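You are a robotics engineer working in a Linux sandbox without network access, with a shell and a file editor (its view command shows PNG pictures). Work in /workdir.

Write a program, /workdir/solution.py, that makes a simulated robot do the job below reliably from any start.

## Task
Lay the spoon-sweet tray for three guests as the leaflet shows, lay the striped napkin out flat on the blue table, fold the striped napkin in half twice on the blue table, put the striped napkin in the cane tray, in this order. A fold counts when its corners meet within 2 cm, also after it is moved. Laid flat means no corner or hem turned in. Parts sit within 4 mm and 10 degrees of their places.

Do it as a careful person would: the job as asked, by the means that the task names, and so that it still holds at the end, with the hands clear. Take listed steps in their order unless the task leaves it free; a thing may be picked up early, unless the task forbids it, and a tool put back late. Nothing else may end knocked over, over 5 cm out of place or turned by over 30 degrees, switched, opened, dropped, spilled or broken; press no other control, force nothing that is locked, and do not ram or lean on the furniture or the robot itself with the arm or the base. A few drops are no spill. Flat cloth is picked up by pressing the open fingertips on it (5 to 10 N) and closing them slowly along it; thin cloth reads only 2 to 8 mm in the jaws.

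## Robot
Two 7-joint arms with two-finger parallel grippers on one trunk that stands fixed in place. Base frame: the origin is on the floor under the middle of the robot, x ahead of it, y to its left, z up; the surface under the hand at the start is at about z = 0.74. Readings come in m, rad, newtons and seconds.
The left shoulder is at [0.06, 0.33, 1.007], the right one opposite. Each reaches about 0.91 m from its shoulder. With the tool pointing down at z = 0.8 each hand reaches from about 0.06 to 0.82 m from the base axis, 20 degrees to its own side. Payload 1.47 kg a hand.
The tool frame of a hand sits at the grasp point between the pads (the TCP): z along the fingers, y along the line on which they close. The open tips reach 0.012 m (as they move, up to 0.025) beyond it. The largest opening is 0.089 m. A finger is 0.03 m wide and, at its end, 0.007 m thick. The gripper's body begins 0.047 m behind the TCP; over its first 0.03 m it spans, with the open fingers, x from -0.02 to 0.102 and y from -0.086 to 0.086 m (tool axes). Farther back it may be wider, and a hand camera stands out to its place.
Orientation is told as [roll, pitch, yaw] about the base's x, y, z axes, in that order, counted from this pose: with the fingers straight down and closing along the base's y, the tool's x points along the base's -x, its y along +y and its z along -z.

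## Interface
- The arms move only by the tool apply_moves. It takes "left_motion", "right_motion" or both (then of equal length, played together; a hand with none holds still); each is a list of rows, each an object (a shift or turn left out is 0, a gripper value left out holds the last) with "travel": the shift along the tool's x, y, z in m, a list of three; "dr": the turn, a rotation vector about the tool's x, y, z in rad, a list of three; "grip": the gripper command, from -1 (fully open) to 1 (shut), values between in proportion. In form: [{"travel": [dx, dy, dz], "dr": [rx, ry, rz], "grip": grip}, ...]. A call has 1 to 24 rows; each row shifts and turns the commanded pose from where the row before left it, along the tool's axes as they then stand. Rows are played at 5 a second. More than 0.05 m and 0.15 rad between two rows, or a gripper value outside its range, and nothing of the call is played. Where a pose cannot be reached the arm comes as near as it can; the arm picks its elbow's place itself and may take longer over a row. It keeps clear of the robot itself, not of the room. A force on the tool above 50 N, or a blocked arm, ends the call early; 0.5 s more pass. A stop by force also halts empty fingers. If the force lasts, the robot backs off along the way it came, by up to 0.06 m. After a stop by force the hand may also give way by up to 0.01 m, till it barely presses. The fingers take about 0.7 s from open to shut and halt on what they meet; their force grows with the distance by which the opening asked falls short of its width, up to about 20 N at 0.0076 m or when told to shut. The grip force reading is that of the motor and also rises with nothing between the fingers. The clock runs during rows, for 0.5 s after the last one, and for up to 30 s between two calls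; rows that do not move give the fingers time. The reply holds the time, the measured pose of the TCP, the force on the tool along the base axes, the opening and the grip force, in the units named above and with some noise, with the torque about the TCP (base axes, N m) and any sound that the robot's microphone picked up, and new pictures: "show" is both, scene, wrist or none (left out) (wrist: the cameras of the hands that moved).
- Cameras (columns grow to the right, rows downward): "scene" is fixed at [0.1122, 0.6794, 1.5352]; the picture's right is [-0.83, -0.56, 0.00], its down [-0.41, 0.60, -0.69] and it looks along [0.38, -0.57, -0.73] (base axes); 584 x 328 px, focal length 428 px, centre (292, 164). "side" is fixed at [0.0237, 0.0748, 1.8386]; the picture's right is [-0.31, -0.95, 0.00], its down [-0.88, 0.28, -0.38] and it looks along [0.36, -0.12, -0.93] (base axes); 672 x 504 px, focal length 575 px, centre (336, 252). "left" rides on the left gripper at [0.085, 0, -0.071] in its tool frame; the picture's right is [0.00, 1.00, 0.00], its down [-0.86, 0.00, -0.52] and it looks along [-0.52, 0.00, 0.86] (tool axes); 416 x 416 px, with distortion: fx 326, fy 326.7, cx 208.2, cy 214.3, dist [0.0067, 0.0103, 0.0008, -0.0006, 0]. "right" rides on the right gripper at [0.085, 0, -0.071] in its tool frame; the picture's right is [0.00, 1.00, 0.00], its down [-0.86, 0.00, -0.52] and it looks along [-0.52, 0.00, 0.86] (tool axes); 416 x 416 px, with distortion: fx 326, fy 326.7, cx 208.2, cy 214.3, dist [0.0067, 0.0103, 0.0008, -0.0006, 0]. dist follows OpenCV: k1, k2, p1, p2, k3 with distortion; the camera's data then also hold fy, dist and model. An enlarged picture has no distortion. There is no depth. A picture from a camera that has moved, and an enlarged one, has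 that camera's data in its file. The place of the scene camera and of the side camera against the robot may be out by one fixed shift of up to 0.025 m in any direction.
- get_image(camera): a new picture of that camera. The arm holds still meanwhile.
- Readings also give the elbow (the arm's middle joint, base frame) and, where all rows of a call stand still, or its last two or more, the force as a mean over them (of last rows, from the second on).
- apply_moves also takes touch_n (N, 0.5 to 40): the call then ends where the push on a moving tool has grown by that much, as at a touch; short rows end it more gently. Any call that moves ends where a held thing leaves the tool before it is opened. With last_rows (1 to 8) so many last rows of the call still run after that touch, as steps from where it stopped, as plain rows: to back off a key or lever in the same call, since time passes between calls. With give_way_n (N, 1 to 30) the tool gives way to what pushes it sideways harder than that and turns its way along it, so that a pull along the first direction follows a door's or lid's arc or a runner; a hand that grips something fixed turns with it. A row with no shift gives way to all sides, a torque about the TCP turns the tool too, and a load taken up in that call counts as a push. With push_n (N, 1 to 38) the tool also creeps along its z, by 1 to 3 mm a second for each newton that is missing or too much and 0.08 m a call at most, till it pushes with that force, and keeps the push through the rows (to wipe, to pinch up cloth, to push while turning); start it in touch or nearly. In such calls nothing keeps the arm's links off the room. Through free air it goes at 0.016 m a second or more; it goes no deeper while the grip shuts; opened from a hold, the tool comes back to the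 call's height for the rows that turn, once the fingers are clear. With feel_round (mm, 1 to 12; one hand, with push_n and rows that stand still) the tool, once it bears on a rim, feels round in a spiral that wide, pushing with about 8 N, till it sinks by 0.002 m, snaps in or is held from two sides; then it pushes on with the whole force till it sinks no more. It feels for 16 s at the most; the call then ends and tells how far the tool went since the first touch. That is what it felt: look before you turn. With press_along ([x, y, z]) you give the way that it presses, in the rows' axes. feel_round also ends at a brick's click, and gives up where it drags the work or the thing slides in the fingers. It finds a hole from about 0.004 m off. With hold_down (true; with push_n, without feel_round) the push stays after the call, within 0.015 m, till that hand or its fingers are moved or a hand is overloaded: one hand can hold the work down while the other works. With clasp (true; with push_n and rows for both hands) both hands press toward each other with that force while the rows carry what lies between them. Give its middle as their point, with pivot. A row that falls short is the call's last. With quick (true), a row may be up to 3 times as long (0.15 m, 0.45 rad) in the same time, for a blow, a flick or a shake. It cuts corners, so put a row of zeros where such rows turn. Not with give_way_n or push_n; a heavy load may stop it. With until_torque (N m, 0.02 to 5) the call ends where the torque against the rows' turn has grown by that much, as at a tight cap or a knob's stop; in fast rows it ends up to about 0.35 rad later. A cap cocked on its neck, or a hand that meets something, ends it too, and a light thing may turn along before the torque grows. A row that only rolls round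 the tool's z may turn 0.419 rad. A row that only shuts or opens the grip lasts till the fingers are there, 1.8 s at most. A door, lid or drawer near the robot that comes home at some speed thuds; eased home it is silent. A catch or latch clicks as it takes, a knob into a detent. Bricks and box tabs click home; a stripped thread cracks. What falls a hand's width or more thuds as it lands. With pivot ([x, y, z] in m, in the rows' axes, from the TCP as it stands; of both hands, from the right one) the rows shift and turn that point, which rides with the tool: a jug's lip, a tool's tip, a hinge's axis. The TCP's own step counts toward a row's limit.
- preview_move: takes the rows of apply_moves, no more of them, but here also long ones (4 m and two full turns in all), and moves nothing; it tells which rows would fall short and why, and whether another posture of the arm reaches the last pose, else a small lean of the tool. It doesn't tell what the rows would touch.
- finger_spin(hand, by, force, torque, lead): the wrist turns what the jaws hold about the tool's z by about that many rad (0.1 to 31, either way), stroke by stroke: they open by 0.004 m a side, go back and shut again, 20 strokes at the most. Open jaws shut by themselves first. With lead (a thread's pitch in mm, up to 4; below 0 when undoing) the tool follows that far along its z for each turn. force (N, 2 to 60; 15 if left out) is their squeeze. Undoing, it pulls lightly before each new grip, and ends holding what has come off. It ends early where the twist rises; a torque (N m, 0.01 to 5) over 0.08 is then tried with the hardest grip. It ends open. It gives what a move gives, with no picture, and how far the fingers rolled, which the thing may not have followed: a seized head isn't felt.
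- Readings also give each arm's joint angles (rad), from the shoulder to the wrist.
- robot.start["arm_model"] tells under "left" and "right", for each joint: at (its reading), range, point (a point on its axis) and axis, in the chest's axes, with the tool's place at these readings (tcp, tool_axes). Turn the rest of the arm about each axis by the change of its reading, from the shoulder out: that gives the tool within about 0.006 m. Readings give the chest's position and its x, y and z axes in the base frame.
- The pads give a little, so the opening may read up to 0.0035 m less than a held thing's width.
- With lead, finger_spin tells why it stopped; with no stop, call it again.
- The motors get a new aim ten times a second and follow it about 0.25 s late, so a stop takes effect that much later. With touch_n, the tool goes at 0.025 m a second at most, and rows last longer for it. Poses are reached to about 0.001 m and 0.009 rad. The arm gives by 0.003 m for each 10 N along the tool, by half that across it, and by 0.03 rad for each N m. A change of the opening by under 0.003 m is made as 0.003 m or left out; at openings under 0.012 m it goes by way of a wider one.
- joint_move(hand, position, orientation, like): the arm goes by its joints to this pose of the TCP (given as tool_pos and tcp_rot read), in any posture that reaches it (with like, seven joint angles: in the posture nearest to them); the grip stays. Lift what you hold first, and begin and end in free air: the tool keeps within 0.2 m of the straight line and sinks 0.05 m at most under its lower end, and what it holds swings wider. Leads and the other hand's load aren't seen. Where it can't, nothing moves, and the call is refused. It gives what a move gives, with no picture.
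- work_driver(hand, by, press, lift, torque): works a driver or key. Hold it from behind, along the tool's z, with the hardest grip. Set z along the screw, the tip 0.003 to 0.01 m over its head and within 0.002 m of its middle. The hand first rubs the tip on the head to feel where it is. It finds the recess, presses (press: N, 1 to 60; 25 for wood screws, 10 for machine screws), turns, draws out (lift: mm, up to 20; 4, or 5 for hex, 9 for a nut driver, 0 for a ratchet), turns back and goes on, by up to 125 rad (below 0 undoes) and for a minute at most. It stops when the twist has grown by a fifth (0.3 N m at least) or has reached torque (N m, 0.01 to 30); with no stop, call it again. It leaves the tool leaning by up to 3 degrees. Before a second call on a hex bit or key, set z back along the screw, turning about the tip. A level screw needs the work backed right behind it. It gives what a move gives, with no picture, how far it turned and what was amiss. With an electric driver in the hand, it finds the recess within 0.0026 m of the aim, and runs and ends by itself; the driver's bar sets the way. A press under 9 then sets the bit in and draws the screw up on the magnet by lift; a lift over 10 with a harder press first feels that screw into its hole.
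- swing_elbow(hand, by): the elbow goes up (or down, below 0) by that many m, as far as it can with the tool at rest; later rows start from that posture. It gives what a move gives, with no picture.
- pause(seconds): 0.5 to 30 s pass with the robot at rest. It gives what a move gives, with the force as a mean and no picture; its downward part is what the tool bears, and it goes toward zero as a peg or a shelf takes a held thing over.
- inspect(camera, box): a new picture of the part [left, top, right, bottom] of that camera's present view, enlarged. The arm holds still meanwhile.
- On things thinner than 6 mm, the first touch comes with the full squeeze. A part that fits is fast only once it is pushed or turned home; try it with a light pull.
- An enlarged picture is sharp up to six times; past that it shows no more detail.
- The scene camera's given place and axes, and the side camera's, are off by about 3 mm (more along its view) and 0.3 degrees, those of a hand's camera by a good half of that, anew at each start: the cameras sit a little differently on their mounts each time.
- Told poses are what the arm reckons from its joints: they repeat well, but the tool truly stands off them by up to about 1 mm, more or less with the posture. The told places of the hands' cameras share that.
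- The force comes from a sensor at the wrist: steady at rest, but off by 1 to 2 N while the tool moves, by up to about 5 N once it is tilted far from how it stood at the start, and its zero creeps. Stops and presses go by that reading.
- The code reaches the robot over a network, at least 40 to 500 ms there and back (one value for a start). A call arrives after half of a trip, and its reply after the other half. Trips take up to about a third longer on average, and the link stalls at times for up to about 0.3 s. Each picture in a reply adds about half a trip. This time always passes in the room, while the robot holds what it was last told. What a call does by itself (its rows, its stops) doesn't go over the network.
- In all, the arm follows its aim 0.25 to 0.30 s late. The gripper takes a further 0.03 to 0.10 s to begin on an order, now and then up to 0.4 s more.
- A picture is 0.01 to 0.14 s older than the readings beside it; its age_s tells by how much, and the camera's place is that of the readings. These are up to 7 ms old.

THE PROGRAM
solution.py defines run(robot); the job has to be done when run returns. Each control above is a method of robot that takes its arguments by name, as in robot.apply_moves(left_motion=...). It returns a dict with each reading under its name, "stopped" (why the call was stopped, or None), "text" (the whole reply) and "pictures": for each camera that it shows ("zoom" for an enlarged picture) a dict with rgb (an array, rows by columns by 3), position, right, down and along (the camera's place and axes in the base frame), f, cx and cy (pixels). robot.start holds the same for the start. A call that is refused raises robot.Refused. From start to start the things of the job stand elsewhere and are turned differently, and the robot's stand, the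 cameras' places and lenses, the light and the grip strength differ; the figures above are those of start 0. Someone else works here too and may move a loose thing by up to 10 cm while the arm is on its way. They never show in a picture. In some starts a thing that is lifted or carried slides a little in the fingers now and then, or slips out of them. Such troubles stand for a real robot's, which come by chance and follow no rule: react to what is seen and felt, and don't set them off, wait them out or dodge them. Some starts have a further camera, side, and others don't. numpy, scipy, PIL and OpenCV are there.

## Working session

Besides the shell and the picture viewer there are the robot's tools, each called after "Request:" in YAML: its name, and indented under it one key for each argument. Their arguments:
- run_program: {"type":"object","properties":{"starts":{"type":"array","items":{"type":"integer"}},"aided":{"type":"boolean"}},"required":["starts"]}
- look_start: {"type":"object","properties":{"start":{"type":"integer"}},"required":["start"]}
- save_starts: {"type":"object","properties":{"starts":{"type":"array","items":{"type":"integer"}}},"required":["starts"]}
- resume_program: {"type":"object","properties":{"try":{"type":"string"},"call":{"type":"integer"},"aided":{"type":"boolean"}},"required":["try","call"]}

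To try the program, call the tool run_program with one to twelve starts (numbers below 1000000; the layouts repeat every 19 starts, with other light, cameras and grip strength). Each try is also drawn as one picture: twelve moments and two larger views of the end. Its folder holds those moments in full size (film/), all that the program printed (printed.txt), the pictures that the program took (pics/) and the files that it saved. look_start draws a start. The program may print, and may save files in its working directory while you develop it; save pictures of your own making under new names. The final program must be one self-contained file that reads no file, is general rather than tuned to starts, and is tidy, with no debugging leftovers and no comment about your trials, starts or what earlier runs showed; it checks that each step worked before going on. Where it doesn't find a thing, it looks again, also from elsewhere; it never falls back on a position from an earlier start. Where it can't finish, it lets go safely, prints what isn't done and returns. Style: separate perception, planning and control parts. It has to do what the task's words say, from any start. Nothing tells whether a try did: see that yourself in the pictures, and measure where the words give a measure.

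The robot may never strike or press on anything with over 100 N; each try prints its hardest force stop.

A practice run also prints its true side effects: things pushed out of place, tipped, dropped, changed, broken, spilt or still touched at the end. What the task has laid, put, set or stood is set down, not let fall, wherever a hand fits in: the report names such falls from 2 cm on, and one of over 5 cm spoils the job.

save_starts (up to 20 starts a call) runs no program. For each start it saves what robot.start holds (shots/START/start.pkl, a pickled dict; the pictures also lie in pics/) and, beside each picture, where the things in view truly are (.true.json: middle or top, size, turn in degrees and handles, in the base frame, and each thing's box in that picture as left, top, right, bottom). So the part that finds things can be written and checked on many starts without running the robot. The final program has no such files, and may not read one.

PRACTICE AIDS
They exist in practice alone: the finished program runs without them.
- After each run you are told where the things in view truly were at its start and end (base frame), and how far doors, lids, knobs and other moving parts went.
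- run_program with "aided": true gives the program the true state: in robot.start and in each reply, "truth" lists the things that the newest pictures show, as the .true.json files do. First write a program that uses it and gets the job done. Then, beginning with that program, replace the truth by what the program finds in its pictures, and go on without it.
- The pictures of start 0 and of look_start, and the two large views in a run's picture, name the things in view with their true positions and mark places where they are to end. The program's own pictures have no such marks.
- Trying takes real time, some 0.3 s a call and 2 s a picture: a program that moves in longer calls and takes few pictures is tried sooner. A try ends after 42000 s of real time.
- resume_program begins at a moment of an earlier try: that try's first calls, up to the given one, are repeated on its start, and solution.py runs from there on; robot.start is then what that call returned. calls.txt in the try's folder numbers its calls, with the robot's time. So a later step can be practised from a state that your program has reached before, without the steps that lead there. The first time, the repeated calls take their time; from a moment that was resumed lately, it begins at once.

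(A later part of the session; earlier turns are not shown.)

```bash
cd /workdir/dev; cat p3b_napkin.py; cat debug.py ed.py
```

```text
FINGERTIP = patch(np.linspace(-0.014, 0.014, 15), np.linspace(0.0005, 0.0065, 4))
STOW_OPENING = 0.06
PRESS_OPENING = 0.07
WIPE_OPENINGS = np.linspace(0.01, 0.066, 12)
TIP_LENGTH = 0.025
LEAN = 0.5
SCOOP_YAW, SCOOP_LEAN, SCOOP_OPENING, OVERHANG = 0.45, 0.9, 0.085, 0.044
HALF_DIAGONAL = NAPKIN_SIDE / 4 * np.sqrt(2)
HANGING_DIAGONAL = 0.166


@dataclass
class Style:
    """A way to pinch: a light push well inside the edge takes the top layer alone, a firm one takes all.
    `cover` is the share of each fingertip that lies on the cloth; `turn` turns the jaws from across a hem to along it."""
    opening: float
    push: float
    cover: float = 1.0
    inset: float = 0.0
    turn: float = 0.0


PLAIN = Style(0.038, 6, 0.55)
OTHER_STYLES = [Style(0.038, 3, inset=0.004), Style(0.038, 4, 0.5, turn=np.pi / 2), PLAIN,
                Style(0.044, 3, inset=0.025), Style(0.05, 7, inset=0.012)]
FOLD_STYLES = [Style(0.037, 7, inset=0.008), Style(0.044, 8, inset=0.008)]
CLAMP_OPENING = 0.064


def plan_site(table, solids):
    """Where the napkin can lie flat with room round it and in reach of both hands."""
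    ground, grid = Grid((0.05, -0.75), (0.95, 0.55), 0.002), Grid((0.3, -0.5), (0.7, 0.3), 0.004)
    free = 0.01 - table.gap(ground.xy)
    for solid in solids:
        free = np.minimum(free, solid.gap(ground.xy) - 0.2 * np.clip(solid.lift + solid.kind.height - 0.04, 0, 0.12))
    steps, best = np.linspace(-0.5, 0.5, 14) * NAPKIN_SIDE, None
    for yaw in np.arange(-0.4, 0.7, 0.05):
        site = Thing(NAPKIN, np.zeros(2), yaw)
        room = ground.read(free, grid.xy[:, :, None] + site.outward(patch(steps, steps))).min(-1)
        reach = np.ones(grid.shape)
        for hand, end in itertools.product(HANDS, (-1, 1)):
            out = np.linalg.norm(grid.xy + site.outward((end * 0.13, SIDE[hand] * 0.12)) - SHOULDER[hand][:2], axis=-1)
            reach = np.minimum(reach, np.minimum(0.70 - out, out - 0.24))
        merit = np.minimum(room, 0.03) + 0.05 * room + 0.2 * np.minimum(reach, 0.1) + np.minimum(reach, 0.02) - 0.02 * abs(yaw)
        cell = np.unravel_index(merit.argmax(), grid.shape)
        if best is None or merit[cell] > best[0]:
            best = merit[cell], Thing(NAPKIN, grid.xy[cell], yaw)
    return best[1]


def overview_pose(hand, spot, distance, turn=0.0):
    """A pose that looks straight down on a spot, or at a slant where that is out of reach."""
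    yaw = bearing(spot - SHOULDER[hand][:2]) + np.pi + turn
    poses = [viewing_pose(lifted(spot, 0), distance, yaw, slant, 0.1) for slant in (0.1, 0.0, 0.2, -0.1, 0.3, -0.2, -0.35)]
    return max(poses, key=lambda pose: min(reach_margin(hand, pose), 0.02))


def plan_pivot(site, solids):
    """The spot near the site where the napkin has room to turn round."""
    spots = site.xy + patch(*[np.arange(-0.08, 0.081, 0.004)] * 2)
    room = np.min([solid.gap(spots) for solid in solids], 0) - NAPKIN_SIDE / np.sqrt(2)
    return spots[(np.minimum(room, 0.012) - 0.1 * np.linalg.norm(spots - site.xy, axis=1)).argmax()]


def folding_place(site):
    """Where the napkin is to lie between its folds: near its site, and well before the right shoulder."""
    return np.array([site.xy[0] - 0.02, np.clip(site.xy[1], -0.24, -0.17)])


def near_edge(table, y):
    """The point of the table's near edge at a y."""
    track = patch(np.arange(0, 0.7, 0.001), y)
    return track[np.argmax(table.gap(track) < 0)]


def has_drop(table):
    """Whether cloth can hang down between the table and the robot's stand."""
    return near_edge(table, -0.2)[0] > STAND_FRONT + 0.055


def scooping_place(table):
    """The point of the table's edge, beside the robot's stand, where a finger can get under the folded napkin."""
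    return near_edge(table, STAND_END - 0.08)


def way_out(table):
    """The places, one after the other, by which the folded napkin's middle gets past the right shoulder
    until its open corner juts out over the table's edge."""
    edge = scooping_place(table)
    x = max(edge[0] + 0.075, 0.32)
    return [np.array([x + 0.01, -0.27]), np.array([x, -0.42]), edge + (HALF_DIAGONAL + 0.004 - OVERHANG) * heading(SCOOP_YAW)]


def plan_shift(basket, site, pivot, table, solids):
    """The shortest way to slide the cane tray well clear of where the napkin is to lie, to turn, and to go out by."""
    shifts = [length * heading(angle) for length in np.arange(0, 0.45, 0.01) for angle in np.arange(-2.4, 0.8, 0.1)]
    stops = way_out(table)
    lane = np.vstack(np.linspace(stops[:-1], stops[1:], 6))

    def room(shift):
        halfway, end = (Thing(BASKET, basket.xy + part * shift, basket.yaw) for part in (0.5, 1.0))
        edge = np.vstack([halfway.corners(), end.corners()])
        return min(site.gap(end.corners()).min() - 0.07, end.gap(pivot) - NAPKIN_SIDE / np.sqrt(2) - 0.02,
                   end.gap(lane).min() - HALF_DIAGONAL - 0.02, 2 * (0.03 - table.gap(edge).max()),
                   0.66 - dist(end.xy, SHOULDER["right"][:2]), *(solid.gap(edge).min() - 0.01 for solid in solids), 0.0)

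    return max(shifts, key=room)


def rim_grasp(basket, shift, solids):
    """The pose with the jaws astride a wall of the cane tray that is best in reach before and after a shift."""
    def merit(pose):
        ends = [pose, pose.moved(shift)]
        return (min(*(reach_margin("right", end) for end in ends), 0.04) - 0.03 * abs(unit(pose.xy - basket.xy) @ turn2(np.pi / 2) @ unit(shift))
                + min(clearance(ends, hand_points(0.03), solids).min(), 0.02))

    return max((Pose(lifted(basket.xy + 0.092 * heading(wall), 0.037), wall + turn)
                for wall in basket.yaw + np.arange(4) * np.pi / 2 for turn in (-np.pi / 2, np.pi / 2)), key=merit)


def fingertips_at(hand, xy, height, yaw, lean):
    """The pose with the shut fingertips at a point, leaning along the arm as far as its reach asks for."""
    out, best = unit(xy - SHOULDER[hand][:2]), None
    for extra in sorted(np.linspace(-0.7, 0.7, 15), key=abs) if height > 0.03 else (0.0,):
        pose = Pose([0, 0, 0], yaw, lean + extra * out)
        pose = pose.at(lifted(xy, height) - TIP_LENGTH * pose.R[:, 2])
        margin = reach_margin(hand, pose)
        if best is None or margin > best[0]:
            best = margin, pose
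        if margin > 0.008:
            break
    return best[1]


@dataclass
class Line:
    """The level line between the hands' fingertips. Its yaw is the way ahead, with the left hand on the left;
    `tilt` leans the fingers that way, and `splay` toward each other. A line without span is one hand's place."""
    middle: np.ndarray
    yaw: float
    span: float
    height: float = 0.0
    tilt: float = 0.0
    splay: float = 0.0

    @staticmethod
    def between(left, right):
        return Line((left + right) / 2, bearing(left - right) - np.pi / 2, dist(left, right))

    def end(self, hand):
        return self.middle + SIDE[hand] * self.span / 2 * heading(self.yaw + np.pi / 2)

    def moved(self, ahead, height, tilt=0.0):
        return replace(self, middle=self.middle + ahead * heading(self.yaw), height=height, tilt=tilt)

    def lean(self, hand):
        return turn2(self.yaw) @ (self.tilt, -SIDE[hand] * self.splay)

    def pose(self, hand, turn):
        return fingertips_at(hand, self.end(hand), self.height, self.yaw + turn, self.lean(hand))


def hoist(first, last):
    """Lines that lead from the table up to where the cloth hangs, rising before they go across."""
    return [replace(first, middle=first.middle + (last.middle - first.middle) * t ** 1.5, yaw=first.yaw + (last.yaw - first.yaw) * t ** 1.5,
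                    height=first.height + (last.height - first.height) * np.sin(t * np.pi / 2), tilt=last.tilt * t ** 1.5)
            for t in np.linspace(0, 1, 7)[1:]]


def touching_down(last, way, length, run, dip=0.008):
    """The two lines between which hanging cloth first touches the table, while it is already on its way."""
    lower = last.moved(-way * (length - dip + run - 0.007), length - dip)
    return [lower.moved(-way * 2.3 * (dip + 0.014), length + 0.014), lower]


def drape(last, way, length, run, dip=0.008):
    """Lines along which cloth of a length, hanging from the hands, is drawn onto the table in the way ahead (1)
    or back (-1), and is drawn on by `run` to straighten it."""
    return touching_down(last, way, length, run, dip) + [
        last.moved(-way * 0.035, 0.035, last.tilt), last.moved(0, last.height + 0.012, last.tilt), last]


def over_edge(table, last, length, aside=0.0):
    """Lines along which cloth of a length is lowered beyond the table's near edge and drawn up over it.
    Its hem then never meets the table end on, and what was bent under is pulled straight."""
    yaw = last.yaw + wrap(table.yaw - last.yaw, np.pi / 2)
    track = last.middle - np.outer(np.arange(0, 0.6, 0.002), heading((yaw + last.yaw) / 2 + aside))
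    edge, radius = replace(last, middle=track[np.argmax(table.gap(track) > 0)], yaw=yaw), length - 0.035
    return [edge.moved(-0.025, length + 0.02, -LEAN), edge.moved(-0.025, radius, -LEAN),
            *(edge.moved(radius * np.sin(angle), radius * np.cos(angle), -LEAN) for angle in (0.4, 0.9)),
            last.moved(-0.035, 0.035, last.tilt), last.moved(0, last.height + 0.012, last.tilt), last]


def through_slot(table, landing, length):
    """Lines along which hanging cloth is dipped into the slot between the robot's stand and the table, drawn up
    over the table's edge, and taken to a landing. Its hem is then bent back, so that it trails as it lands."""
    yaw = landing.yaw + wrap(table.yaw - landing.yaw, np.pi / 2)
    slot = replace(landing, middle=np.array([STAND_FRONT + 0.009, landing.span / 2 - 0.14]), yaw=yaw)
    steps = ((-0.036, 0.025), (-0.021, -0.008), (-0.001, -0.03), (0.029, -0.03), (0.06, -0.022), (0.064, 0.055))
    return [slot.moved(ahead, length + up, -LEAN) for ahead, up in steps] + [landing.moved(0, length + 0.055, -LEAN / 2)]


def room_along(lines, solids):
    """The least distance from the solids of cloth that hangs or trails from a row of lines."""
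    across = np.array([np.linspace(line.end("left"), line.end("right"), 10) for line in lines])
    return min(solid.gap(np.linspace(across[:-1], across[1:], 8)).min() for solid in solids)


@dataclass
class Pinch:
    """Where open jaws press on the cloth, and how the hand moves while they shut."""
    xy: np.ndarray
    closing: np.ndarray
    style: Style
    shift: np.ndarray = (0.0, 0.0)
    lean: np.ndarray = (0.0, 0.0)

    def pose(self, hand):
        return fingertips_at(hand, self.xy, 0.0, bearing(self.closing) + np.pi / 2, np.array(self.lean))


def pinch_near(cloth, xy, closing, style):
    """The spot nearest to a point at which both open fingertips lie on the cloth."""
    spots = xy + patch(*[np.arange(-0.07, 0.07, 0.0015)] * 2)
    axes = np.array([turn2(np.pi / 2) @ closing, closing])
    tips = [spots[:, None] + side * (FINGERTIP + (0, style.opening / 2)) @ axes for side in (-1, 1)]
    covered = np.min([(cloth.grid.read(cloth.inside, tip) > style.inset).mean(1) for tip in tips], 0)
    return spots[(np.linalg.norm(spots - xy, axis=1) + np.maximum(style.cover - covered, 0)).argmin()]


@dataclass
class Carry:
    """Cloth is pinched, taken up along some lines and laid down along others; `turns` are the tools' yaws on a line."""
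    pinches: dict
    turns: dict
    up: list
    down: list
    margin: float

    def start_pose(self, hand):
        return self.pinches[hand].pose(hand)

    def poses(self, lines):
        return {hand: [line.pose(hand, turn) for line in lines] for hand, turn in self.turns.items()}


def plan_carry(pinches, first, up, down, solids):
    """Turns each tool the way round that leaves the most room to its joints, to the things about and to the other arm."""
    options, best = {hand: [] for hand in pinches}, None
    for (hand, pinch), sign in itertools.product(pinches.items(), (1, -1)):
        pinch = replace(pinch, closing=sign * pinch.closing)
        turn = bearing(pinch.closing) + np.pi / 2 - first.yaw
        poses = [pinch.pose(hand)] + [line.pose(hand, turn) for line in up + down]
        twists = np.array([arm_posture(hand, pose)[2] for pose in poses])
        swept = poses[:1] + [a.mix(b, t) for a, b in zip(poses, poses[1:]) for t in np.arange(1, 0, -0.03 / max(dist(a.p, b.p), 0.03))]
        margin = min(*(reach_margin(hand, pose) for pose in poses), 2 - np.abs(np.diff(twists)).max(initial=0),
                     clearance(swept, hand_points(pinch.style.opening), solids).min() + 0.005)
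        options[hand].append((pinch, turn, poses, margin, np.abs(twists - np.pi).max()))
    for choice in itertools.product(*options.values()):
        chosen, turns, tracks, margins, twists = zip(*choice)
        apart = [arms_apart(dict(zip(pinches, poses))) - 0.004 for poses in zip(*tracks) if len(poses) == 2]
        margin = min([*margins, *apart])
        merit = min(margin, 0.015) - 0.001 * sum(twists)
        if best is None or merit > best[0]:
            best = merit, Carry(dict(zip(pinches, chosen)), dict(zip(pinches, turns)), up, down, margin)
    return best[1]


def plan_tug(cloth, tip, style, hanging, site, solids):
    """One hand draws a tip of the napkin across its site: low over the table, or with a length of it hanging."""
    across = turn2(np.pi / 2) @ tip.outward
    pinch, carries = Pinch(pinch_near(cloth, tip.xy, across, replace(style, cover=style.cover ** 2)), across, style), []
    first = Line(pinch.xy, bearing(tip.outward), 0.0)
    for swing, radius in itertools.product((1.1, 1.4, 0.7, 1.8, 0.0, -0.7, -1.4, -1.8, 2.4, -2.4), (0.14, 0.1)):
        last = Line(site.xy + radius * heading(first.yaw + swing), first.yaw + (1 if hanging else 0.6) * swing, 0.0, 0.006)
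        down = drape(last, 1, hanging, 0.0) if hanging else [replace(last, height=0.025), last]
        up = hoist(first, down[0]) if hanging else [replace(first, height=0.025)]
        carries.append(plan_carry({"right": pinch}, first, up, down, solids))
        if carries[-1].margin > 0.008:
            break
    return max(carries, key=lambda carry: carry.margin)


def hem_pinches(cloth, hem, style):
    """Pinches that plough up the ends of a hem, the line that the hands then hold,
    the way ahead (1) or back (-1) that leads out of the napkin, and how much of it will hang."""
    way, pinches = -np.sign((cloth.centre - hem.middle) @ heading(hem.yaw)), {}
    for hand in HANDS:
        inward = -way * heading(hem.yaw + way * SIDE[hand] * style.turn)
        pinches[hand] = Pinch(pinch_near(cloth, hem.end(hand), inward, style), inward, style, inward * style.opening / 2)
    first = Line.between(*(pinches[hand].xy + pinches[hand].shift for hand in HANDS))
    return pinches, first, way, NAPKIN_SIDE - style.opening * np.cos(style.turn) - style.inset - 0.005


def plan_spreading(cloth, left, right, style, site, table, solids):
    """Both hands take two tips, let the napkin hang from them, and draw it onto its site:
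< truncated lines 299-359 >
...d
    beyond = min(across.max(), -across.min())
    if length < 0.12:
        return -np.inf
    return (sum(tip.likeness + 0.5 * min(tip.turn, 1.4) for tip in (a, b)) - 25 * beyond
            - (20 if cloth.share > 0.8 else 6) * max(NAPKIN_SIDE - 0.005 - length, 0) - 30 * max(length - NAPKIN_SIDE - 0.012, 0))


def choose_spreading(cloth, shunned, style, site, table, solids):
    """The carry by the likeliest hem that both hands reach, rather one that ends at none of the shunned spots,
    and the turn of the napkin that would bring a much better hem to the front."""
    def merit(pair):
        return edge_merit(cloth, *pair) - 0.3 * sum(dist(tip.xy, spot) < 0.07 for spot in shunned for tip in pair)

    pairs = sorted((pair for pair in itertools.permutations(cloth.tips(), 2) if merit(pair) > -0.5), key=merit, reverse=True)
    if not pairs:
        return None, 0.0
    best = Line.between(*(tip.xy for tip in pairs[0]))
    turn = wrap(site.yaw - best.yaw - np.pi * ((cloth.centre - best.middle) @ heading(best.yaw) < 0)) if cloth.share > 0.7 else 0.0
    for left, right in pairs:
        if abs(wrap(Line.between(left.xy, right.xy).yaw - site.yaw)) < 2.1:
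            carry = plan_spreading(cloth, left, right, style, site, table, solids)
            note('EDGE', left, right, merit((left, right)), carry.margin, 'best', merit(pairs[0]))
            if carry.margin > -0.002:
                return carry, turn * (merit(pairs[0]) > merit((left, right)) + 0.25)
    return None, turn


def plan_flip(cloth, flaw, site, solids):
    """Both hands let the napkin hang by a hem far from a flaw, lay its lower part down on its face,
    and the rest back over that."""
    corners, carries = cloth.corners(), []
    hems = [Line.between(corners[k], corners[k - step]) for k in range(4) for step in (1, 3)]
    for hem, shift in itertools.product(hems, patch((0.0, -0.04, 0.04), (0.02, -0.01))):
        if dist(hem.middle, flaw.xy) > 0.22 and abs(wrap(hem.yaw - site.yaw)) < 2.2:
            pinches, first, way, hanging = hem_pinches(cloth, replace(hem, span=hem.span - 0.008), PLAIN)
            middle, upper = Line(site.outward(shift), first.yaw + wrap(site.yaw - first.yaw), first.span), hanging - 0.17
            turning = middle.moved(-way * 0.115, upper + 0.004)
            down = touching_down(turning.moved(-way * upper, 0), -way, hanging, 0.04) + [
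                turning, middle.moved(-way * 0.03, 0.03), middle.moved(0, 0.018), middle.moved(0, 0.008)]
            carries.append(plan_carry(pinches, first, hoist(first, down[0]), down, solids))
            if carries[-1].margin > 0.006:
                break
    return max(carries, key=lambda carry: carry.margin, default=None)


def fold_pinches(line, style):
    return {hand: Pinch(line.end(hand), heading(line.yaw), style, lean=line.lean(hand)) for hand in HANDS}


def held_line(line, style):
    """The stretch of a middle line that the fingertips hold; over a short one the hands lean apart."""
    return replace(line, span=line.span - 2 * style.inset, splay=0.06 * (line.span < 0.75 * NAPKIN_SIDE))


def middle_lines(cloth):
    """The lines that the napkin can be folded along, each both ways round, with the length of the halves."""
    corners = cloth.frame()
    middles = (corners + np.roll(corners, -1, 0)) / 2
    lines = [(Line.between(middles[k], middles[k - 2]), dist(middles[k - 1], middles[k - 3]) / 2) for k in range(4)]
    return [(line, length) for line, length in lines if line.span < 2.4 * length]


def plan_fold(cloth, folds, site, table, solids):
    """Both hands pinch up the ends of the middle line that faces the robot best, let the halves hang together,
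    and draw them onto the table: over its edge where there is room for that."""
    style, best = FOLD_STYLES[folds], None
    line, length = min(middle_lines(cloth), key=lambda option: abs(wrap(option[0].yaw - 0.2)))
    first, hanging = held_line(line, style), length - style.opening / 2
    options = itertools.product((True, False), (0.0, 0.25, 0.5), patch(np.arange(-0.09, 0.07, 0.03), np.arange(-0.06, 0.1, 0.03)))
    for by_edge, yaw, shift in sorted(options, key=lambda option: (not option[0], 2 * option[1] + 10 * np.linalg.norm(option[2]))):
        middle = Line(folding_place(site) + shift, first.yaw + wrap(yaw - first.yaw), first.span - 0.003, splay=first.splay)
        half = Thing(Kind("napkin", (length / 2, first.span / 2 + style.inset), 0.0, 0.0), middle.middle, middle.yaw)
        last = middle.moved(hanging - length / 2, 0.008, -LEAN)
        landing = over_edge(table, last, hanging) if by_edge and has_drop(table) else drape(last, 1, hanging, 0.02)
        down = through_slot(table, landing[0], hanging) * (by_edge and not has_drop(table)) + landing
        raised = replace(first, height=hanging + 0.055)
        up = [raised, *hoist(raised, replace(down[0], height=raised.height))[1::2]]
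        margin = min(-table.gap(half.corners()).max() - 0.01, room_along(landing, solids) - 0.015,
                     room_along(up[1:] + down, [solid for solid in solids if solid.kind is not BLOCK]) + 0.01,
                     *(solid.gap(half.corners()).min() - 0.01 for solid in solids))
        if best and margin <= best.margin:
            continue
        carry = plan_carry(fold_pinches(first, style), first, up, down, solids)
        carry.margin = min(carry.margin, margin)
        if best is None or carry.margin > best.margin:
            best = carry
        if best.margin > 0.003:
            break
    return best


def plan_ridge(carry, bound, loose):
    """The pose in which one hand props up its end of a middle line, and the other hand's pose astride
    the far end of the ridge that this raises."""
    start, end = carry.pinches[bound], carry.pinches[loose]
    way = unit(end.xy - start.xy)
    return (replace(start, lean=0.4 * way).pose(bound).moved(up=OPT['prop']),
            replace(end, xy=end.xy - 0.012 * way, lean=-0.12 * way).pose(loose).moved(up=OPT['clamp']))


def scoop_pose(point, yaw, lean, opening=0.0):
    """The pose with the jaws one over the other, the lower fingertip at a point, and the fingers leaning the way of `yaw`."""
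    pose = Pose([0, 0, 0], yaw + np.pi / 2, lean * heading(yaw))
    return pose.at(point - pose.R @ (0.0, opening / 2, tip_length(opening)))


def plan_scoop(edge):
    """The way of the lower fingertip: down outside of a corner that juts out over a point of the table's edge,
    in under it, and up with it."""
    return [lifted(edge - out * heading(SCOOP_YAW), height) for out, height in
            ((0.066, 0.07), (0.066, -0.045), (0.015, -0.045), (0.018, -0.012), (0.012, 0.006))]


def plan_hoisting(grip, length):
    """Poses that lift a length of cloth by its corner without drawing it over the table's edge."""
    ahead = np.append(heading(SCOOP_YAW), 0.0)
    return [scoop_pose(grip + length * ((1 - np.cos(angle)) * ahead + (np.sin(angle) + 0.1 * angle ** 2) * UP),
                       SCOOP_YAW, SCOOP_LEAN * (1 - angle / 2)) for angle in np.linspace(0.3, 1.5, 5)]


def plan_stowing(length, basket, solids):
    """The napkin, hanging by its open corner, is laid on a corner of the cane tray's rim and drawn in along the diagonal."""
    strokes = []
    for yaw in basket.yaw + (np.arange(4) + 0.5) * np.pi / 2:
        ahead = np.append(heading(yaw), 0.0)
        rim, middle = lifted(basket.xy, basket.kind.height) + 0.126 * ahead, lifted(basket.xy, 0.0)
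        poses = [scoop_pose(rim + 0.012 * ahead + (length + up) * UP, yaw, 0.2) for up in (0.025, -0.012)]
        poses += [scoop_pose(rim + (length - 0.012) * (np.cos(angle) * UP - np.sin(angle) * ahead), yaw, 0.2 + 0.4 * angle)
                  for angle in (0.4, 0.8, 1.2)]
        poses += [scoop_pose(middle - (length - HALF_DIAGONAL - short) * ahead + height * UP, yaw, 0.75)
                  for short, height in ((0.018, 0.04), (0.004, 0.02))]
        twists = np.array([arm_posture("right", pose)[2] for pose in poses])
        strokes.append(Stroke("right", poses, min(*(room_alone("right", pose) for pose in poses), 2 - np.abs(np.diff(twists)).max(),
                                                  clearance(poses, hand_points(0.0), solids).min())))
    return max(strokes, key=lambda stroke: min(stroke.margin, 0.03) - 0.003 * abs(wrap(stroke.poses[0].yaw - np.pi / 2 - SCOOP_YAW)))


def plan_fetching(stripes, basket, site, solids):
    """One hand lifts the napkin out of the cane tray by any part, and draws it onto its site."""
    xy = basket.outward(np.clip(basket.inward(stripes.xy), -0.04, 0.04))
    first = Line(xy, bearing(site.xy - xy), 0.0)
    down = drape(Line(site.xy + 0.08 * heading(first.yaw), first.yaw, 0.0, 0.006), 1, 0.18, 0.0)
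    pinch = Pinch(xy, heading(basket.yaw), Style(0.05, 10))
    return plan_carry({"right": pinch}, first, [replace(first, height=0.25)], down, [solid for solid in solids if solid is not basket])

# ---- debug wrapper (not in the final program)
import pickle as _pk, time as _time, builtins as _bi, traceback as _tb
_log = open('log.txt', 'w'); _T0 = _time.time()
def note(*a):
    if a and a[0] == 'HANG':
        if OPT.get('watch'):
            r = a[1]; A = Arms(r); A.readings = r.last; m = (A.pose('left').p + A.pose('right').p) / 2 - [0, 0, 0.14]; p = _SPY[0].start0
            d = m - p['position']; u = p['cx'] + p['f'] * (d @ p['right']) / (d @ p['along']); v = p['cy'] + p['f'] * (d @ p['down']) / (d @ p['along'])
            try: r.inspect(camera='scene', box=[int(max(u - 85, 0)), int(max(v - 85, 0)), int(min(u + 85, 584)), int(min(v + 85, 328))]); note('SNAP hang', r.n)
            except Exception as e: note(e)
        return
    if a and a[0] == 'CLOTH':
        c = a[1]; t = [t for t in _SPY[0].truth or [] if t['name'] == 'striped napkin']; C = np.array(t[0]['own_corners']) if t else None
        return note('SNAP view', a[2], 'share %.2f' % c.share, 'box', np.round(2000 * np.sort(c.box().kind.half)).astype(int), 'd', round(1000 * c.flaw().depth),
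                    *(['T', t[0]['lies_open'], [round(dist(C[i], C[j]) * 1000) for i, j in ((0, 1), (1, 2), (2, 3), (3, 0), (0, 2), (1, 3))], 'z', np.round((C[:, 2] - .74) * 1000).astype(int)] if t else []))
    with np.printoptions(precision=4, suppress=True, linewidth=200):
        _bi.print(*[round(x, 4) if isinstance(x, float) else x for x in a], file=_log); _log.flush()
Pose.__repr__ = lambda s: 'P(%.4f %.4f h%.4f y%.2f l%.2f,%.2f)' % (s.p[0], s.p[1], s.p[2]-TABLE_Z, s.yaw, *s.lean)
class Spy:
    def __init__(s, robot):
        s._r = robot; s.start = robot.start; s.Refused = robot.Refused; s.n = 0; s.last = robot.start; s.truth = robot.start.get('truth'); s.tag = ''; s.start0 = robot.start.get('pictures', {}).get('scene')
    def __getattr__(s, name):
        f = getattr(s._r, name)
        def call(**kw):
            rep = f(**kw); s.n += 1
            import sys
            fr = sys._getframe(1); chain = []
            while fr and len(chain) < 9: chain.append(fr.f_code.co_name); fr = fr.f_back
            chain = [c for c in chain if c not in ('play', 'follow', 'go', 'picture', 'run', '_run', '<module>', '_run_code', '_run_module_as_main','<listcomp>','<genexpr>')][:3]
            if 'time_s' in rep:
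                s.last = rep; A = Arms(s); A.readings = rep
                hs = [h for h in HANDS if h + '_motion' in kw or kw.get('hand') == h] or (list(HANDS) if name == 'pause' else [])
                ex = [l[:30]+'..'+l[-80:] if 'reach' in l else l[:75] for l in rep['text'].split('\n') if not l.startswith(('time_s','left_','right_','chest','left joints','right joints','stops so'))]
                ex = ['touch' if 'force on the tool changed' in e else e for e in ex]
                note('  #%d t%.0f/%.0f %s' % (s.n, rep['time_s'], _time.time()-_T0, '<'.join(chain)), *['%s %r F%s w%.4f g%.0f' % (h[0].upper(), A.pose(h), str(rep[h+'_ft_force']).replace(' ',''), rep[h+'_width'], rep[h+'_grip_force']) for h in hs], *ex)
            for k, p in rep.get('pictures', {}).items():
                s.truth = rep.get('truth')
                _pk.dump(dict(p, truth=rep.get('truth'), camera=kw.get('camera'), box=kw.get('box'), readings={a: b for a, b in s.last.items() if a.startswith(('left_', 'right_', 'time'))}, chain=chain), open('c%03d.pkl' % s.n, 'wb'))
                nap = [t for t in rep.get('truth') or [] if t['name'] == 'striped napkin']
                note('  #%d pic %s %s' % (s.n, kw.get('camera'), '<'.join(chain)), *([str(nap[0]['own_corners']).replace(' ',''), nap[0]['lies_open']] if nap and s.tag == 'cloth' else []))
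            return rep
        return call
_refresh = Scene.refresh
def _spy_refresh(self, view, thing, held=(), **kw):
    masked = view.without([o for o in (*self.upright(), *held) if o is not thing]); before = (thing.xy, thing.yaw)
    r = _refresh(self, view, thing, held, **kw)
    n = _SPY[0].n; _pk.dump(dict(n=n, kind=thing.kind.name, before=before, after=(thing.xy, thing.yaw), lift=thing.lift, clear=np.packbits(masked.clear), eye=view.eye, axes=view.axes, ok=r), open('f%03d_%s.pk' % (n, thing.kind.name[-4:]), 'wb'))
    return r
Scene.refresh = _spy_refresh
_align = Scene.align_tray
def _spy_align(self, view, landmark, held):
    masked = view.without([*self.upright(), held]); b = self.tray.xy; r = _align(self, view, landmark, held); n = _SPY[0].n
    _pk.dump(dict(n=n, kind=landmark.kind.name, radius=landmark.kind.radius, before=(landmark.xy, landmark.yaw), after=(landmark.xy + self.tray.xy - b, landmark.yaw), lift=0, clear=np.packbits(masked.clear), eye=view.eye, axes=view.axes, ok=r), open('f%03d_align.pk' % n, 'wb'))
    return r
Scene.align_tray = _spy_align
_SPY = []
_run = run
def run(robot):
    try:
        _SPY.append(Spy(robot)); return _run(_SPY[0])
    except Exception:
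        note(_tb.format_exc()); raise

Tip.__repr__ = lambda s: 'Tip(%.3f %.3f t%.1f l%.2f)' % (*s.xy, s.turn, s.likeness)
Line.__repr__ = lambda s: 'Line(%.3f %.3f y%.2f s%.3f h%.3f)' % (*s.middle, s.yaw, s.span, s.height)
def ticket():
    import os
    for i in range(100):
        try: os.close(os.open('/workdir/dev/tickets/%d' % i, os.O_CREAT | os.O_EXCL)); return i
        except FileExistsError: pass
def save(name, *things):
    _pk.dump(things, open(name, 'wb'))
def sub(f,a,b,n=1):
    f='/workdir/dev/'+f; s=open(f).read(); assert s.count(a)>=1,(f,a); open(f,'w').write(s.replace(a,b) if n==0 else s.replace(a,b,n))
def cut(f,a,b,new):
    f='/workdir/dev/'+f; s=open(f).read(); i=s.index(a); j=s.index(b,i) if b else len(s); open(f,'w').write(s[:i]+new+s[j:])
P1,P2,P2B,P3,P3B,P4,P5,P6,P9=['/workdir/dev/'+f for f in 'p1_geometry.py p2_perception.py p2b_napkin.py p3_planning.py p3b_napkin.py p4_control.py p5_tray.py p6_napkin.py p9_run.py'.split()]
def rep(f,a,b):
    s=open(f).read(); assert s.count(a)==1,(f,a,s.count(a)); open(f,'w').write(s.replace(a,b))
def between(f,a,b,new):
    s=open(f).read(); i=s.index(a); j=s.index(b,i) if b else len(s); open(f,'w').write(s[:i]+new+s[j:])
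```

```bash
cd /workdir/dev; sed -n 115,145p p6_napkin.py; echo ------; sed -n 295,362p p3b_napkin.py; cat t51.py; cat cl.py
```

```text
        arms = self.arms
        for hand in shifts:
            self.touch_down(hand)
        ramps = {hand: np.linspace(grip_command(arms.opening(hand)), grip_command(opening), rows + 1)[1:] for hand in shifts}
        steps = {hand: [*(shift @ arms.pose(hand).R[:2, :2] / rows).tolist(), 0.0] for hand, shift in shifts.items()}
        arms.play({hand: [STILL] * int(push / 5 + 1) + [{"grip": float(grip), "travel": steps[hand]} for grip in ramp]
                   for hand, ramp in ramps.items()}, push_n=push)

    def come_over(self, cloth, poses, opening):
        """Brings the hands close over poses on the cloth, if it still lies as it was seen."""
        hands = sorted(poses, reverse=True)
        for hand in hands:
            self.bench.travel(hand, poses[hand].at_height(0.13 if reach_margin(hand, poses[hand]) > 0.02 else 0.075), opening)
        if cloth and not cloth.same_as(self.doubted) and not cloth.agrees_with(self.bench.look(hands[0]), self.scene):
            self.doubted = cloth
            raise Setback("it was moved")
        self.doubted = None
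        self.arms.follow({hand: [poses[hand].at_height(0.042)] for hand in hands}, speed=0.12)

    def pinch_up(self, cloth, carry, thickness=0.0006):
        """Pinches the cloth where a carry begins."""
        arms, hands, style = self.arms, list(carry.pinches), next(iter(carry.pinches.values())).style
        self.come_over(cloth, {hand: carry.start_pose(hand) for hand in hands}, style.opening)
        self.work_jaws({hand: pinch.shift for hand, pinch in carry.pinches.items()}, 0.0, style.push, round(style.opening / 0.005))
        if arms.readings["stopped"]:
            arms.set_opening(hands, 0.0, rows=3, push_n=style.push)
        note('PINCH', *['%s%.1f' % (hand[0], 1000 * arms.opening(hand)) for hand in hands], carry.margin, style)
        if min(arms.opening(hand) for hand in hands) < thickness:
            self.undo_pinches(carry)
            raise Setback("the jaws missed it")

------


def plan_spreading(cloth, left, right, style, site, table, solids):
    """Both hands take two tips, let the napkin hang from them, and draw it onto its site:
    over the table's edge if they hold its far side."""
    (pinches, first, way, hanging), carries = hem_pinches(cloth, Line.between(left.xy, right.xy), style), []
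    last = Line(site.outward((way * (hanging - NAPKIN_SIDE / 2), 0)), first.yaw + wrap(site.yaw - first.yaw), first.span, 0.004)
    landings = [over_edge(table, last, hanging, aside) for aside in (0.0, -0.2, 0.2) if way > 0 and has_drop(table)]
    landings += [drape(replace(last, middle=last.middle + aside * heading(last.yaw + np.pi / 2)), way, hanging, run)
                 for run, aside in ((0.04, 0.0), (0.02, 0.0), (0.0, 0.0), (0.0, 0.025))]
    for down in landings:
        widest = [replace(line, span=NAPKIN_SIDE + 0.006) for line in down]
        carries.append(plan_carry(pinches, first, hoist(first, down[0]), widest, solids))
        if down[0].tilt:
            carries[-1].margin = min(carries[-1].margin, room_along(widest, solids))
        if carries[-1].margin > (0.002 if down[0].tilt else 0.008):
            break
    return max(carries, key=lambda carry: carry.margin)


@dataclass
class Stroke:
    """The poses through which one hand goes while its fingertips press on the napkin."""
    hand: str
    poses: list
    margin: float


def plan_wipe(flaw, solids):
    """As the jaws open, one finger keeps pressing on its spot and the other skims outward over a flaw."""
    anchor, wipes = lifted(flaw.xy - max(0.073, 2 * flaw.depth + 0.025) * flaw.outward, 0.001), []
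    for hand, side in itertools.product(HANDS[::-1], (1, -1)):
        poses = []
        for opening in WIPE_OPENINGS:
            lean = flaw.outward * np.arcsin(OPT['gap'] / (opening + 0.007))
            pose = Pose([0, 0, 0], bearing(side * flaw.outward) - np.pi / 2, lean)
            poses.append(pose.at(anchor - pose.R @ (0.0, -side * (opening / 2 + 0.007), tip_length(opening))))
        margin = min(*(room_alone(hand, pose.moved(up=up)) for pose in poses[::len(poses) - 1] for up in (0.0, 0.05)),
                     *(clearance([pose], hand_points(opening), solids)[0] for pose, opening in zip(poses, WIPE_OPENINGS)))
        wipes.append(Stroke(hand, poses, margin))
    return max(wipes, key=lambda wipe: min(wipe.margin, 0.01))


def plan_sliding(stops, table, solids):
    """Open jaws press on the napkin's middle and take it through stops, each a place and the turn up to there."""
    strokes = []
    for hand, yaw in itertools.product(HANDS[::-1], np.arange(8) * np.pi / 4):
        poses = [Pose(lifted(xy, tip_length(PRESS_OPENING)), yaw + turned) for xy, turned in stops]
        twists = np.array([arm_posture(hand, pose)[2] for pose in poses])
        fingertips = poses[-1].xy + np.vstack([side * (FINGERTIP + (0, PRESS_OPENING / 2)) for side in (-1, 1)]) @ turn2(poses[-1].yaw).T
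        strokes.append(Stroke(hand, poses, min(*(room_alone(hand, pose) for pose in poses), 2 - np.abs(np.diff(twists)).max(),
                                               clearance(poses, hand_points(PRESS_OPENING), solids).min(),
                                               0.005 - table.gap(fingertips).max())))
    return max(strokes, key=lambda stroke: min(stroke.margin, 0.02))


def turning_at(xy, turn):
    """Stops that turn the napkin on the spot."""
    return [(xy, turn * part) for part in np.linspace(0, 1, 8)]


def edge_merit(cloth, a, b):
    """How likely two tips are the ends of one of the napkin's hems."""
    length, ahead = dist(a.xy, b.xy), turn2(np.pi / 2) @ unit(b.xy - a.xy)
    across = (cloth.outline - a.xy) @ ahead
    beyond = min(across.max(), -across.min())
    if length < 0.12:
        return -np.inf
from t6 import *
import time
T=[]
for n in sorted(L):
    S=scene(n); S.table.kind.half=S.table.kind.half+0.009; others=[s for s in S.solids() if s is not S.basket]; site=plan_site(S.table,others); pv=plan_pivot(site,others); b0=S.basket.xy.copy(); sh=plan_shift(S.basket,site,pv,S.table,others)
    g=rim_grasp(S.basket,sh,others); S.basket.xy=S.basket.xy+sh; gb=rim_grasp(S.basket,-sh,others)
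    t0=time.time(); c1=plan_fold(Sq(site,0.135),0,site,S.table,S.solids()); t1=time.time()
    l=c1.down[-1]; fp=folding_place(site); tr=plan_sliding([(l.moved(-0.049,0).middle,0),*turning_at(pv,np.pi/2-l.yaw),(fp,np.pi/2-l.yaw)],S.table,S.solids())
    half=Thing(NAPKIN,fp,np.pi/2); hm=min(s.gap(Thing(Kind('n',(0.069,0.137),0,0),fp,np.pi/2).corners()).min() for s in S.solids())
    c2=plan_fold(Sq(half,np.array([0.069,0.137])),1,site,S.table,S.solids()); l2=c2.down[-1]
    tn=SCOOP_YAW-np.pi/4-l2.yaw; so=plan_sliding([(l2.moved(-0.047,0).middle,0)]+[(xy,tn) for xy in way_out(S.table)],S.table,S.solids())
    e=scooping_place(S.table); way=plan_scoop(e); sc=min(reach_margin('right',p) for p in [scoop_pose(q,SCOOP_YAW,SCOOP_LEAN,0.085) for q in way]+plan_hoisting(way[-1],0.166))
    st=plan_stowing(0.166,S.basket,others); ov=reach_margin('right',overview_pose('right',way_out(S.table)[-1],0.46)); ob=overview_pose('right',S.basket.xy,0.4)
    lane=min(S.basket.gap(np.vstack(np.linspace(way_out(S.table)[:-1],way_out(S.table)[1:],6))))
    print(n,'e%.2f'%e[0],"sh",np.round(sh,2),'rim %.0f'%(1000*min(reach_margin('right',p) for p in (g,g.moved(sh),gb,gb.moved(-sh)))),'lane %.0f'%(1000*lane),'| F1 %s y%.2f m%.0f'%(len(c1.down),l.yaw,1000*c1.margin),'turn %s%.0f room%.0f'%(tr.hand[0],1000*tr.margin,1000*hm),'| F2 %s y%.2f m%.0f'%(len(c2.down),l2.yaw,1000*c2.margin),'| out %s%.0f view %.0f scoop %.0f look %.0f h%.2f stow %.0f y%.1f'%(so.hand[0],1000*so.margin,1000*ov,1000*sc,1000*reach_margin('right',ob),ob.height,1000*st.margin,wrap(st.poses[0].yaw-np.pi/2)))
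    im=np.full((300,420,3),255,np.uint8); px=lambda p:np.array([140-p[...,1]*300,290-p[...,0]*300]).T.round().astype(np.int32)
    def poly(th,c): cv2.polylines(im,[cv2.convexHull(px(th.corners()))],True,c,1)
    poly(S.table,(0,0,255)); poly(site,(255,0,0)); poly(Thing(BASKET,b0,S.basket.yaw),(220,200,150)); poly(S.basket,(150,100,0)); poly(S.tray,(0,0,0)); poly(S.block,(0,120,0)); poly(S.leaflet,(120,120,120))
    for xy in way_out(S.table): poly(Thing(Kind('n',(0.07,0.07),0,0),xy,SCOOP_YAW+np.pi/4),(255,150,150))
    cv2.putText(im,str(n),(4,14),0,0.5,(0,0,0),1); T.append(cv2.resize(im,None,fx=0.7,fy=0.7,interpolation=cv2.INTER_AREA))
montage(T,5)
# compact cloth log: cl.py 'run*'
import sys,glob,re
for d in sorted(glob.glob('/workdir/runs/'+sys.argv[1]),key=lambda s:int(s.split('start')[-1])):
    out=[]; on=False; opt={}
    for l in open(d+'/log.txt'):
        w=l.split()
        if l.startswith('TRAY DONE'): on=True
        if l.startswith('TROUBLE'): out.append('!'+l[8:50].strip())
        if not on: continue
        if l.startswith('OPT'): opt=dict(x.split('=') for x in w[1:])
        if l.startswith('SNAP view'):
            s=float(w[4]); m=re.search(r'box \[ ?(\d+) +(\d+)\] d (-?\d+)(?: T ([\d.]+) \[(.*?)\])?',l); D=sorted(map(int,m[5].split(','))) if m[5] else [0]*6
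            x='d'+m[3] if s>0.85 else 'e%d[%s,%s]d%s'%(D[1],m[1],m[2],m[3]) if D[1]<50 and D[2]>220 else 'E%d[%s,%s]d%s'%(D[5],m[1],m[2],m[3]) if D[5]<90 else ''
            out.append('| #%s %d%s'%(w[2],round(s*100),x))
        elif l.startswith('WIPE'): out.append('WIPE%s'%opt.get('wipe',''))
        elif l.startswith('TURN'): out.append('TURN%.0f%s'%(57.3*float(w[2]),'' if float(w[3])>0 else 'no'))
        elif l.startswith('FLIP'): out.append('FLIP')
        elif l.startswith('TUG'): out.append('HI' if re.search(r'h0\.3',l) else 'tug')
        elif l.startswith('FOLD'): out.append('FOLD(%s)'%'/'.join('%.0f'%(1000*float(opt[k])) for k in ('clamp','ridge') if k in opt))
        elif l.startswith('STOW'): out.append('STOW')
        elif l.startswith('PINCH'):
            m=re.search(r'opening=([\d.]+), push=(\d+), cover=([\d.]+), inset=([\d.]+), turn=([\d.]+)',l)
            k={('0.038','6'):'',('0.038','3'):'L',('0.038','4'):'A',('0.05','10'):'F',('0.044','3'):'I',('0.038','5'):'',('0.038','8'):'',('0.05','7'):'F',('0.06','8'):''}.get((m[1],m[2]),'%s/%s:'%(m[1][3:],m[2]))
            out.append(k+'/'.join(x[1:] for x in w[1:3] if x[0] in 'lr'))
        elif l.startswith('SETBACK'): out.append('x'+w[-2][:4]+w[-1][:4])
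        elif l.startswith('ALL'): out.append('DONE')
        elif l.startswith('TRACE'): out.append('t:'+w[1])
        elif l.startswith('Traceback'): out.append('CRASH')
    print(d.split('start')[-1],' '.join(out)); print()
```

```bash
cd /workdir; grep -H 'SNAP stowed' runs/*/log.txt | sed 's/array//g' | cut -c1-160; grep -H -A1 'SNAP laid' runs/06[2-4]*/log.txt | grep laid | cut -c1-170; cat dev/t6.py
```

```text
runs/032_start174/log.txt:SNAP stowed 617 (([0.0556, 0.0682]), ([0.0103, 0.0095]))
runs/032_start179/log.txt:SNAP stowed 759 (([0.0317, 0.0591]), ([-0.0026,  0.0207]))
runs/033_start187/log.txt:SNAP stowed 639 (([0.0659, 0.0536]), ([ 0.021 , -0.0149]))
runs/033_start191/log.txt:SNAP stowed 569 (([0.0719, 0.0494]), ([-0.0014, -0.0097]))
runs/034_start195/log.txt:SNAP stowed 424 (([0.0704, 0.0504]), ([-0.0248, -0.0111]))
runs/034_start196/log.txt:SNAP stowed 471 (([0.0498, 0.0689]), ([-0.0175,  0.001 ]))
runs/034_start198/log.txt:SNAP stowed 656 (([0.0691, 0.0525]), ([ 0.0039, -0.0125]))
runs/034_start199/log.txt:SNAP stowed 1088 (([0.0642, 0.0488]), ([-0.0166, -0.015 ]))
runs/034_start199/log.txt:SNAP stowed 1223 (([0.0568, 0.0619]), ([0.0193, 0.0049]))
runs/034_start200/log.txt:SNAP stowed 705 (([0.0564, 0.0656]), ([0.0155, 0.0042]))
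runs/034_start202/log.txt:SNAP stowed 439 (([0.0511, 0.0684]), ([-0.0219,  0.003 ]))
runs/034_start202/log.txt:SNAP stowed 624 (([0.0519, 0.0709]), ([-0.0231,  0.0006]))
runs/034_start206/log.txt:SNAP stowed 474 (([0.0626, 0.094 ]), ([-0.0169,  0.0203]))
runs/045_start232/log.txt:SNAP stowed 920 (([0.0684, 0.0551]), ([-0.0132, -0.0056]))
runs/045_start234/log.txt:SNAP stowed 880 (([0.07  , 0.0485]), ([-0.0256, -0.0184]))
runs/045_start237/log.txt:SNAP stowed 656 (([0.0493, 0.0729]), ([-0.0154,  0.0093]))
runs/045_start239/log.txt:SNAP stowed 471 (([0.0627, 0.0583]), ([-0.0047, -0.0107]))
runs/045_start240/log.txt:SNAP stowed 1548 (([0.0515, 0.0682]), ([-0.0244, -0.0003]))
runs/045_start243/log.txt:SNAP stowed 411 (([0.0512, 0.073 ]), ([-0.0058,  0.0115]))
runs/045_start243/log.txt:SNAP stowed 767 (([0.067 , 0.0585]), ([-0.011 , -0.0189]))
runs/045_start250/log.txt:SNAP stowed 677 (([0.0513, 0.0642]), ([-0.0153,  0.0152]))
runs/045_start250/log.txt:SNAP stowed 784 (([0.0667, 0.0541]), ([-0.0007, -0.0049]))
runs/054_start252/log.txt:SNAP stowed 416 (([0.0638, 0.0345]), ([-0.0138,  0.0039]))
runs/054_start258/log.txt:SNAP stowed 537 (([0.0669, 0.0316]), ([-0.0223,  0.    ]))
runs/059_start221/log.txt:SNAP stowed 43 (([0.0668, 0.051 ]), ([-0.0019,  0.0176]))
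runs/060_start221/log.txt:SNAP stowed 48 (([0.0707, 0.0496]), ([ 0.0119, -0.0108]))
runs/061_start221/log.txt:SNAP stowed 65 -107   -1    6|-106   -2    1|-108    6    1|-106    9    2 E11 w88.3
runs/062_start221/log.txt:SNAP stowed 72 (([0.0528, 0.0686]), ([-0.0211, -0.0017]))
runs/063_start264/log.txt:SNAP stowed 343 (([0.0539, 0.072 ]), ([0.0113, 0.0063]))
runs/063_start266/log.txt:SNAP stowed 181 (([0.0694, 0.0516]), ([-0.0032, -0.015 ]))
runs/063_start266/log.txt:SNAP stowed 369 (([0.0528, 0.0664]), ([-0.0208, -0.007 ]))
runs/063_start267/log.txt:SNAP stowed 221 (([0.0674, 0.0522]), ([-0.0033,  0.0239]))
runs/063_start267/log.txt:SNAP stowed 363 (([0.0313, 0.0671]), ([0.0044, 0.0029]))
runs/063_start268/log.txt:SNAP stowed 214 (([0.0668, 0.0306]), ([-0.0027, -0.0034]))
runs/063_start271/log.txt:SNAP stowed 217 (([0.0718, 0.0316]), ([ 0.0054, -0.0001]))
runs/063_start271/log.txt:SNAP stowed 418 (([0.0685, 0.0315]), ([0.0038, 0.0047]))
runs/063_start275/log.txt:SNAP stowed 258 (([0.0526, 0.0698]), ([-0.0245, -0.0023]))
runs/063_start276/log.txt:SNAP stowed 412 (([0.0547, 0.0733]), ([0.0184, 0.0025]))
runs/063_start278/log.txt:SNAP stowed 171 (([0.0672, 0.0515]), ([-0.0063, -0.0172]))
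runs/063_start264/log.txt:SNAP laid 341 -183  -44  102|-178  -36   91|-189  -43   83|-185  -26   97 E22 w88.7
runs/063_start266/log.txt:SNAP laid 179 -225  -45    8|-220  -48   17|-219  -51   17|-217  -44   16 E12 w88.7
runs/063_start266/log.txt:SNAP laid 367 -221  -54   18|-222  -52   18|-226  -46    8|-214  -45   13 E14 w88.7
runs/063_start267/log.txt:SNAP laid 219 -185  -45   99|-189  -41  100|-193  -45   96|-186  -44   97 E9 w88.8
runs/063_start267/log.txt:SNAP laid 361 -197  -42   93|-195  -40   98|-193  -41  100|-191  -39   93 E8 w88.8
runs/063_start268/log.txt:SNAP laid 212 -204  -59   59|-200  -59   66|-200  -61   64|-199  -54   60 E7 w88.4
runs/063_start271/log.txt:SNAP laid 215 -218  -33   32|-208  -42   59|-210  -57   55|-207  -54   49 E34 w88.8
runs/063_start271/log.txt:SNAP laid 416 -215  -40   39|-206  -47   59|-208  -49   58|-202  -46   52 E23 w88.8
runs/063_start275/log.txt:SNAP laid 256 -215  -50   23|-225  -42   14|-221  -55   24|-218  -54   33 E24 w88.4
runs/063_start276/log.txt:SNAP laid 410 -194  -47   92|-189  -37   74|-204  -45   71|-193  -39   95 E27 w88.7
runs/063_start278/log.txt:SNAP laid 169 -199  -49   89|-197  -45   92|-196  -47   95|-194  -44   92 E7 w88.8
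import sys,time; sys.path.insert(0,'/workdir/dev')
from t5 import *
Line.__repr__ = lambda s: 'Line(%.3f %.3f y%.2f s%.3f h%.3f)' % (*s.middle, s.yaw, s.span, s.height)
class Sq(Cloth):
    def __init__(s,site,half):
        s.grid=Grid.around(site.xy,0.3,0.001); s.mask=(np.abs(site.inward(s.grid.xy))<half).all(-1); s.centre=site.xy; s.red=s.mask*0.0
        s.outline=s.grid.xy[s.mask&~ndimage.binary_erosion(s.mask)]; s.inside=(ndimage.distance_transform_edt(s.mask)-ndimage.distance_transform_edt(~s.mask))*0.001
L=pickle.load(open('/workdir/dev/layouts.pk','rb'))
def scene(n):
    S=Scene(); o=L[n]
    def th(k,kind): t=o[k]; return Thing(kind,np.array((t.get('centre') or t.get('top'))[:2]),np.radians(t['yaw']))
    S.table=th('blue table',Kind('table',np.array(o['blue table']['size'][:2])/2,0,0)); S.tray=th('serving tray',TRAY); S.basket=th('cane tray',BASKET); S.block=th('fork block',BLOCK)
    S.leaflet=th('leaflet',LEAFLET); S.leaflet.yaw=wrap(S.leaflet.yaw+(np.pi/2 if o['leaflet']['size'][0]>0.3 else 0),np.pi)
    S.seated=[(k,p) for k in (JAR,GLASS,DISH) for p in POCKETS[k.name]]; S.forks_in_block=[]; S.forks_in_rack=list(SLOTS); return S
```

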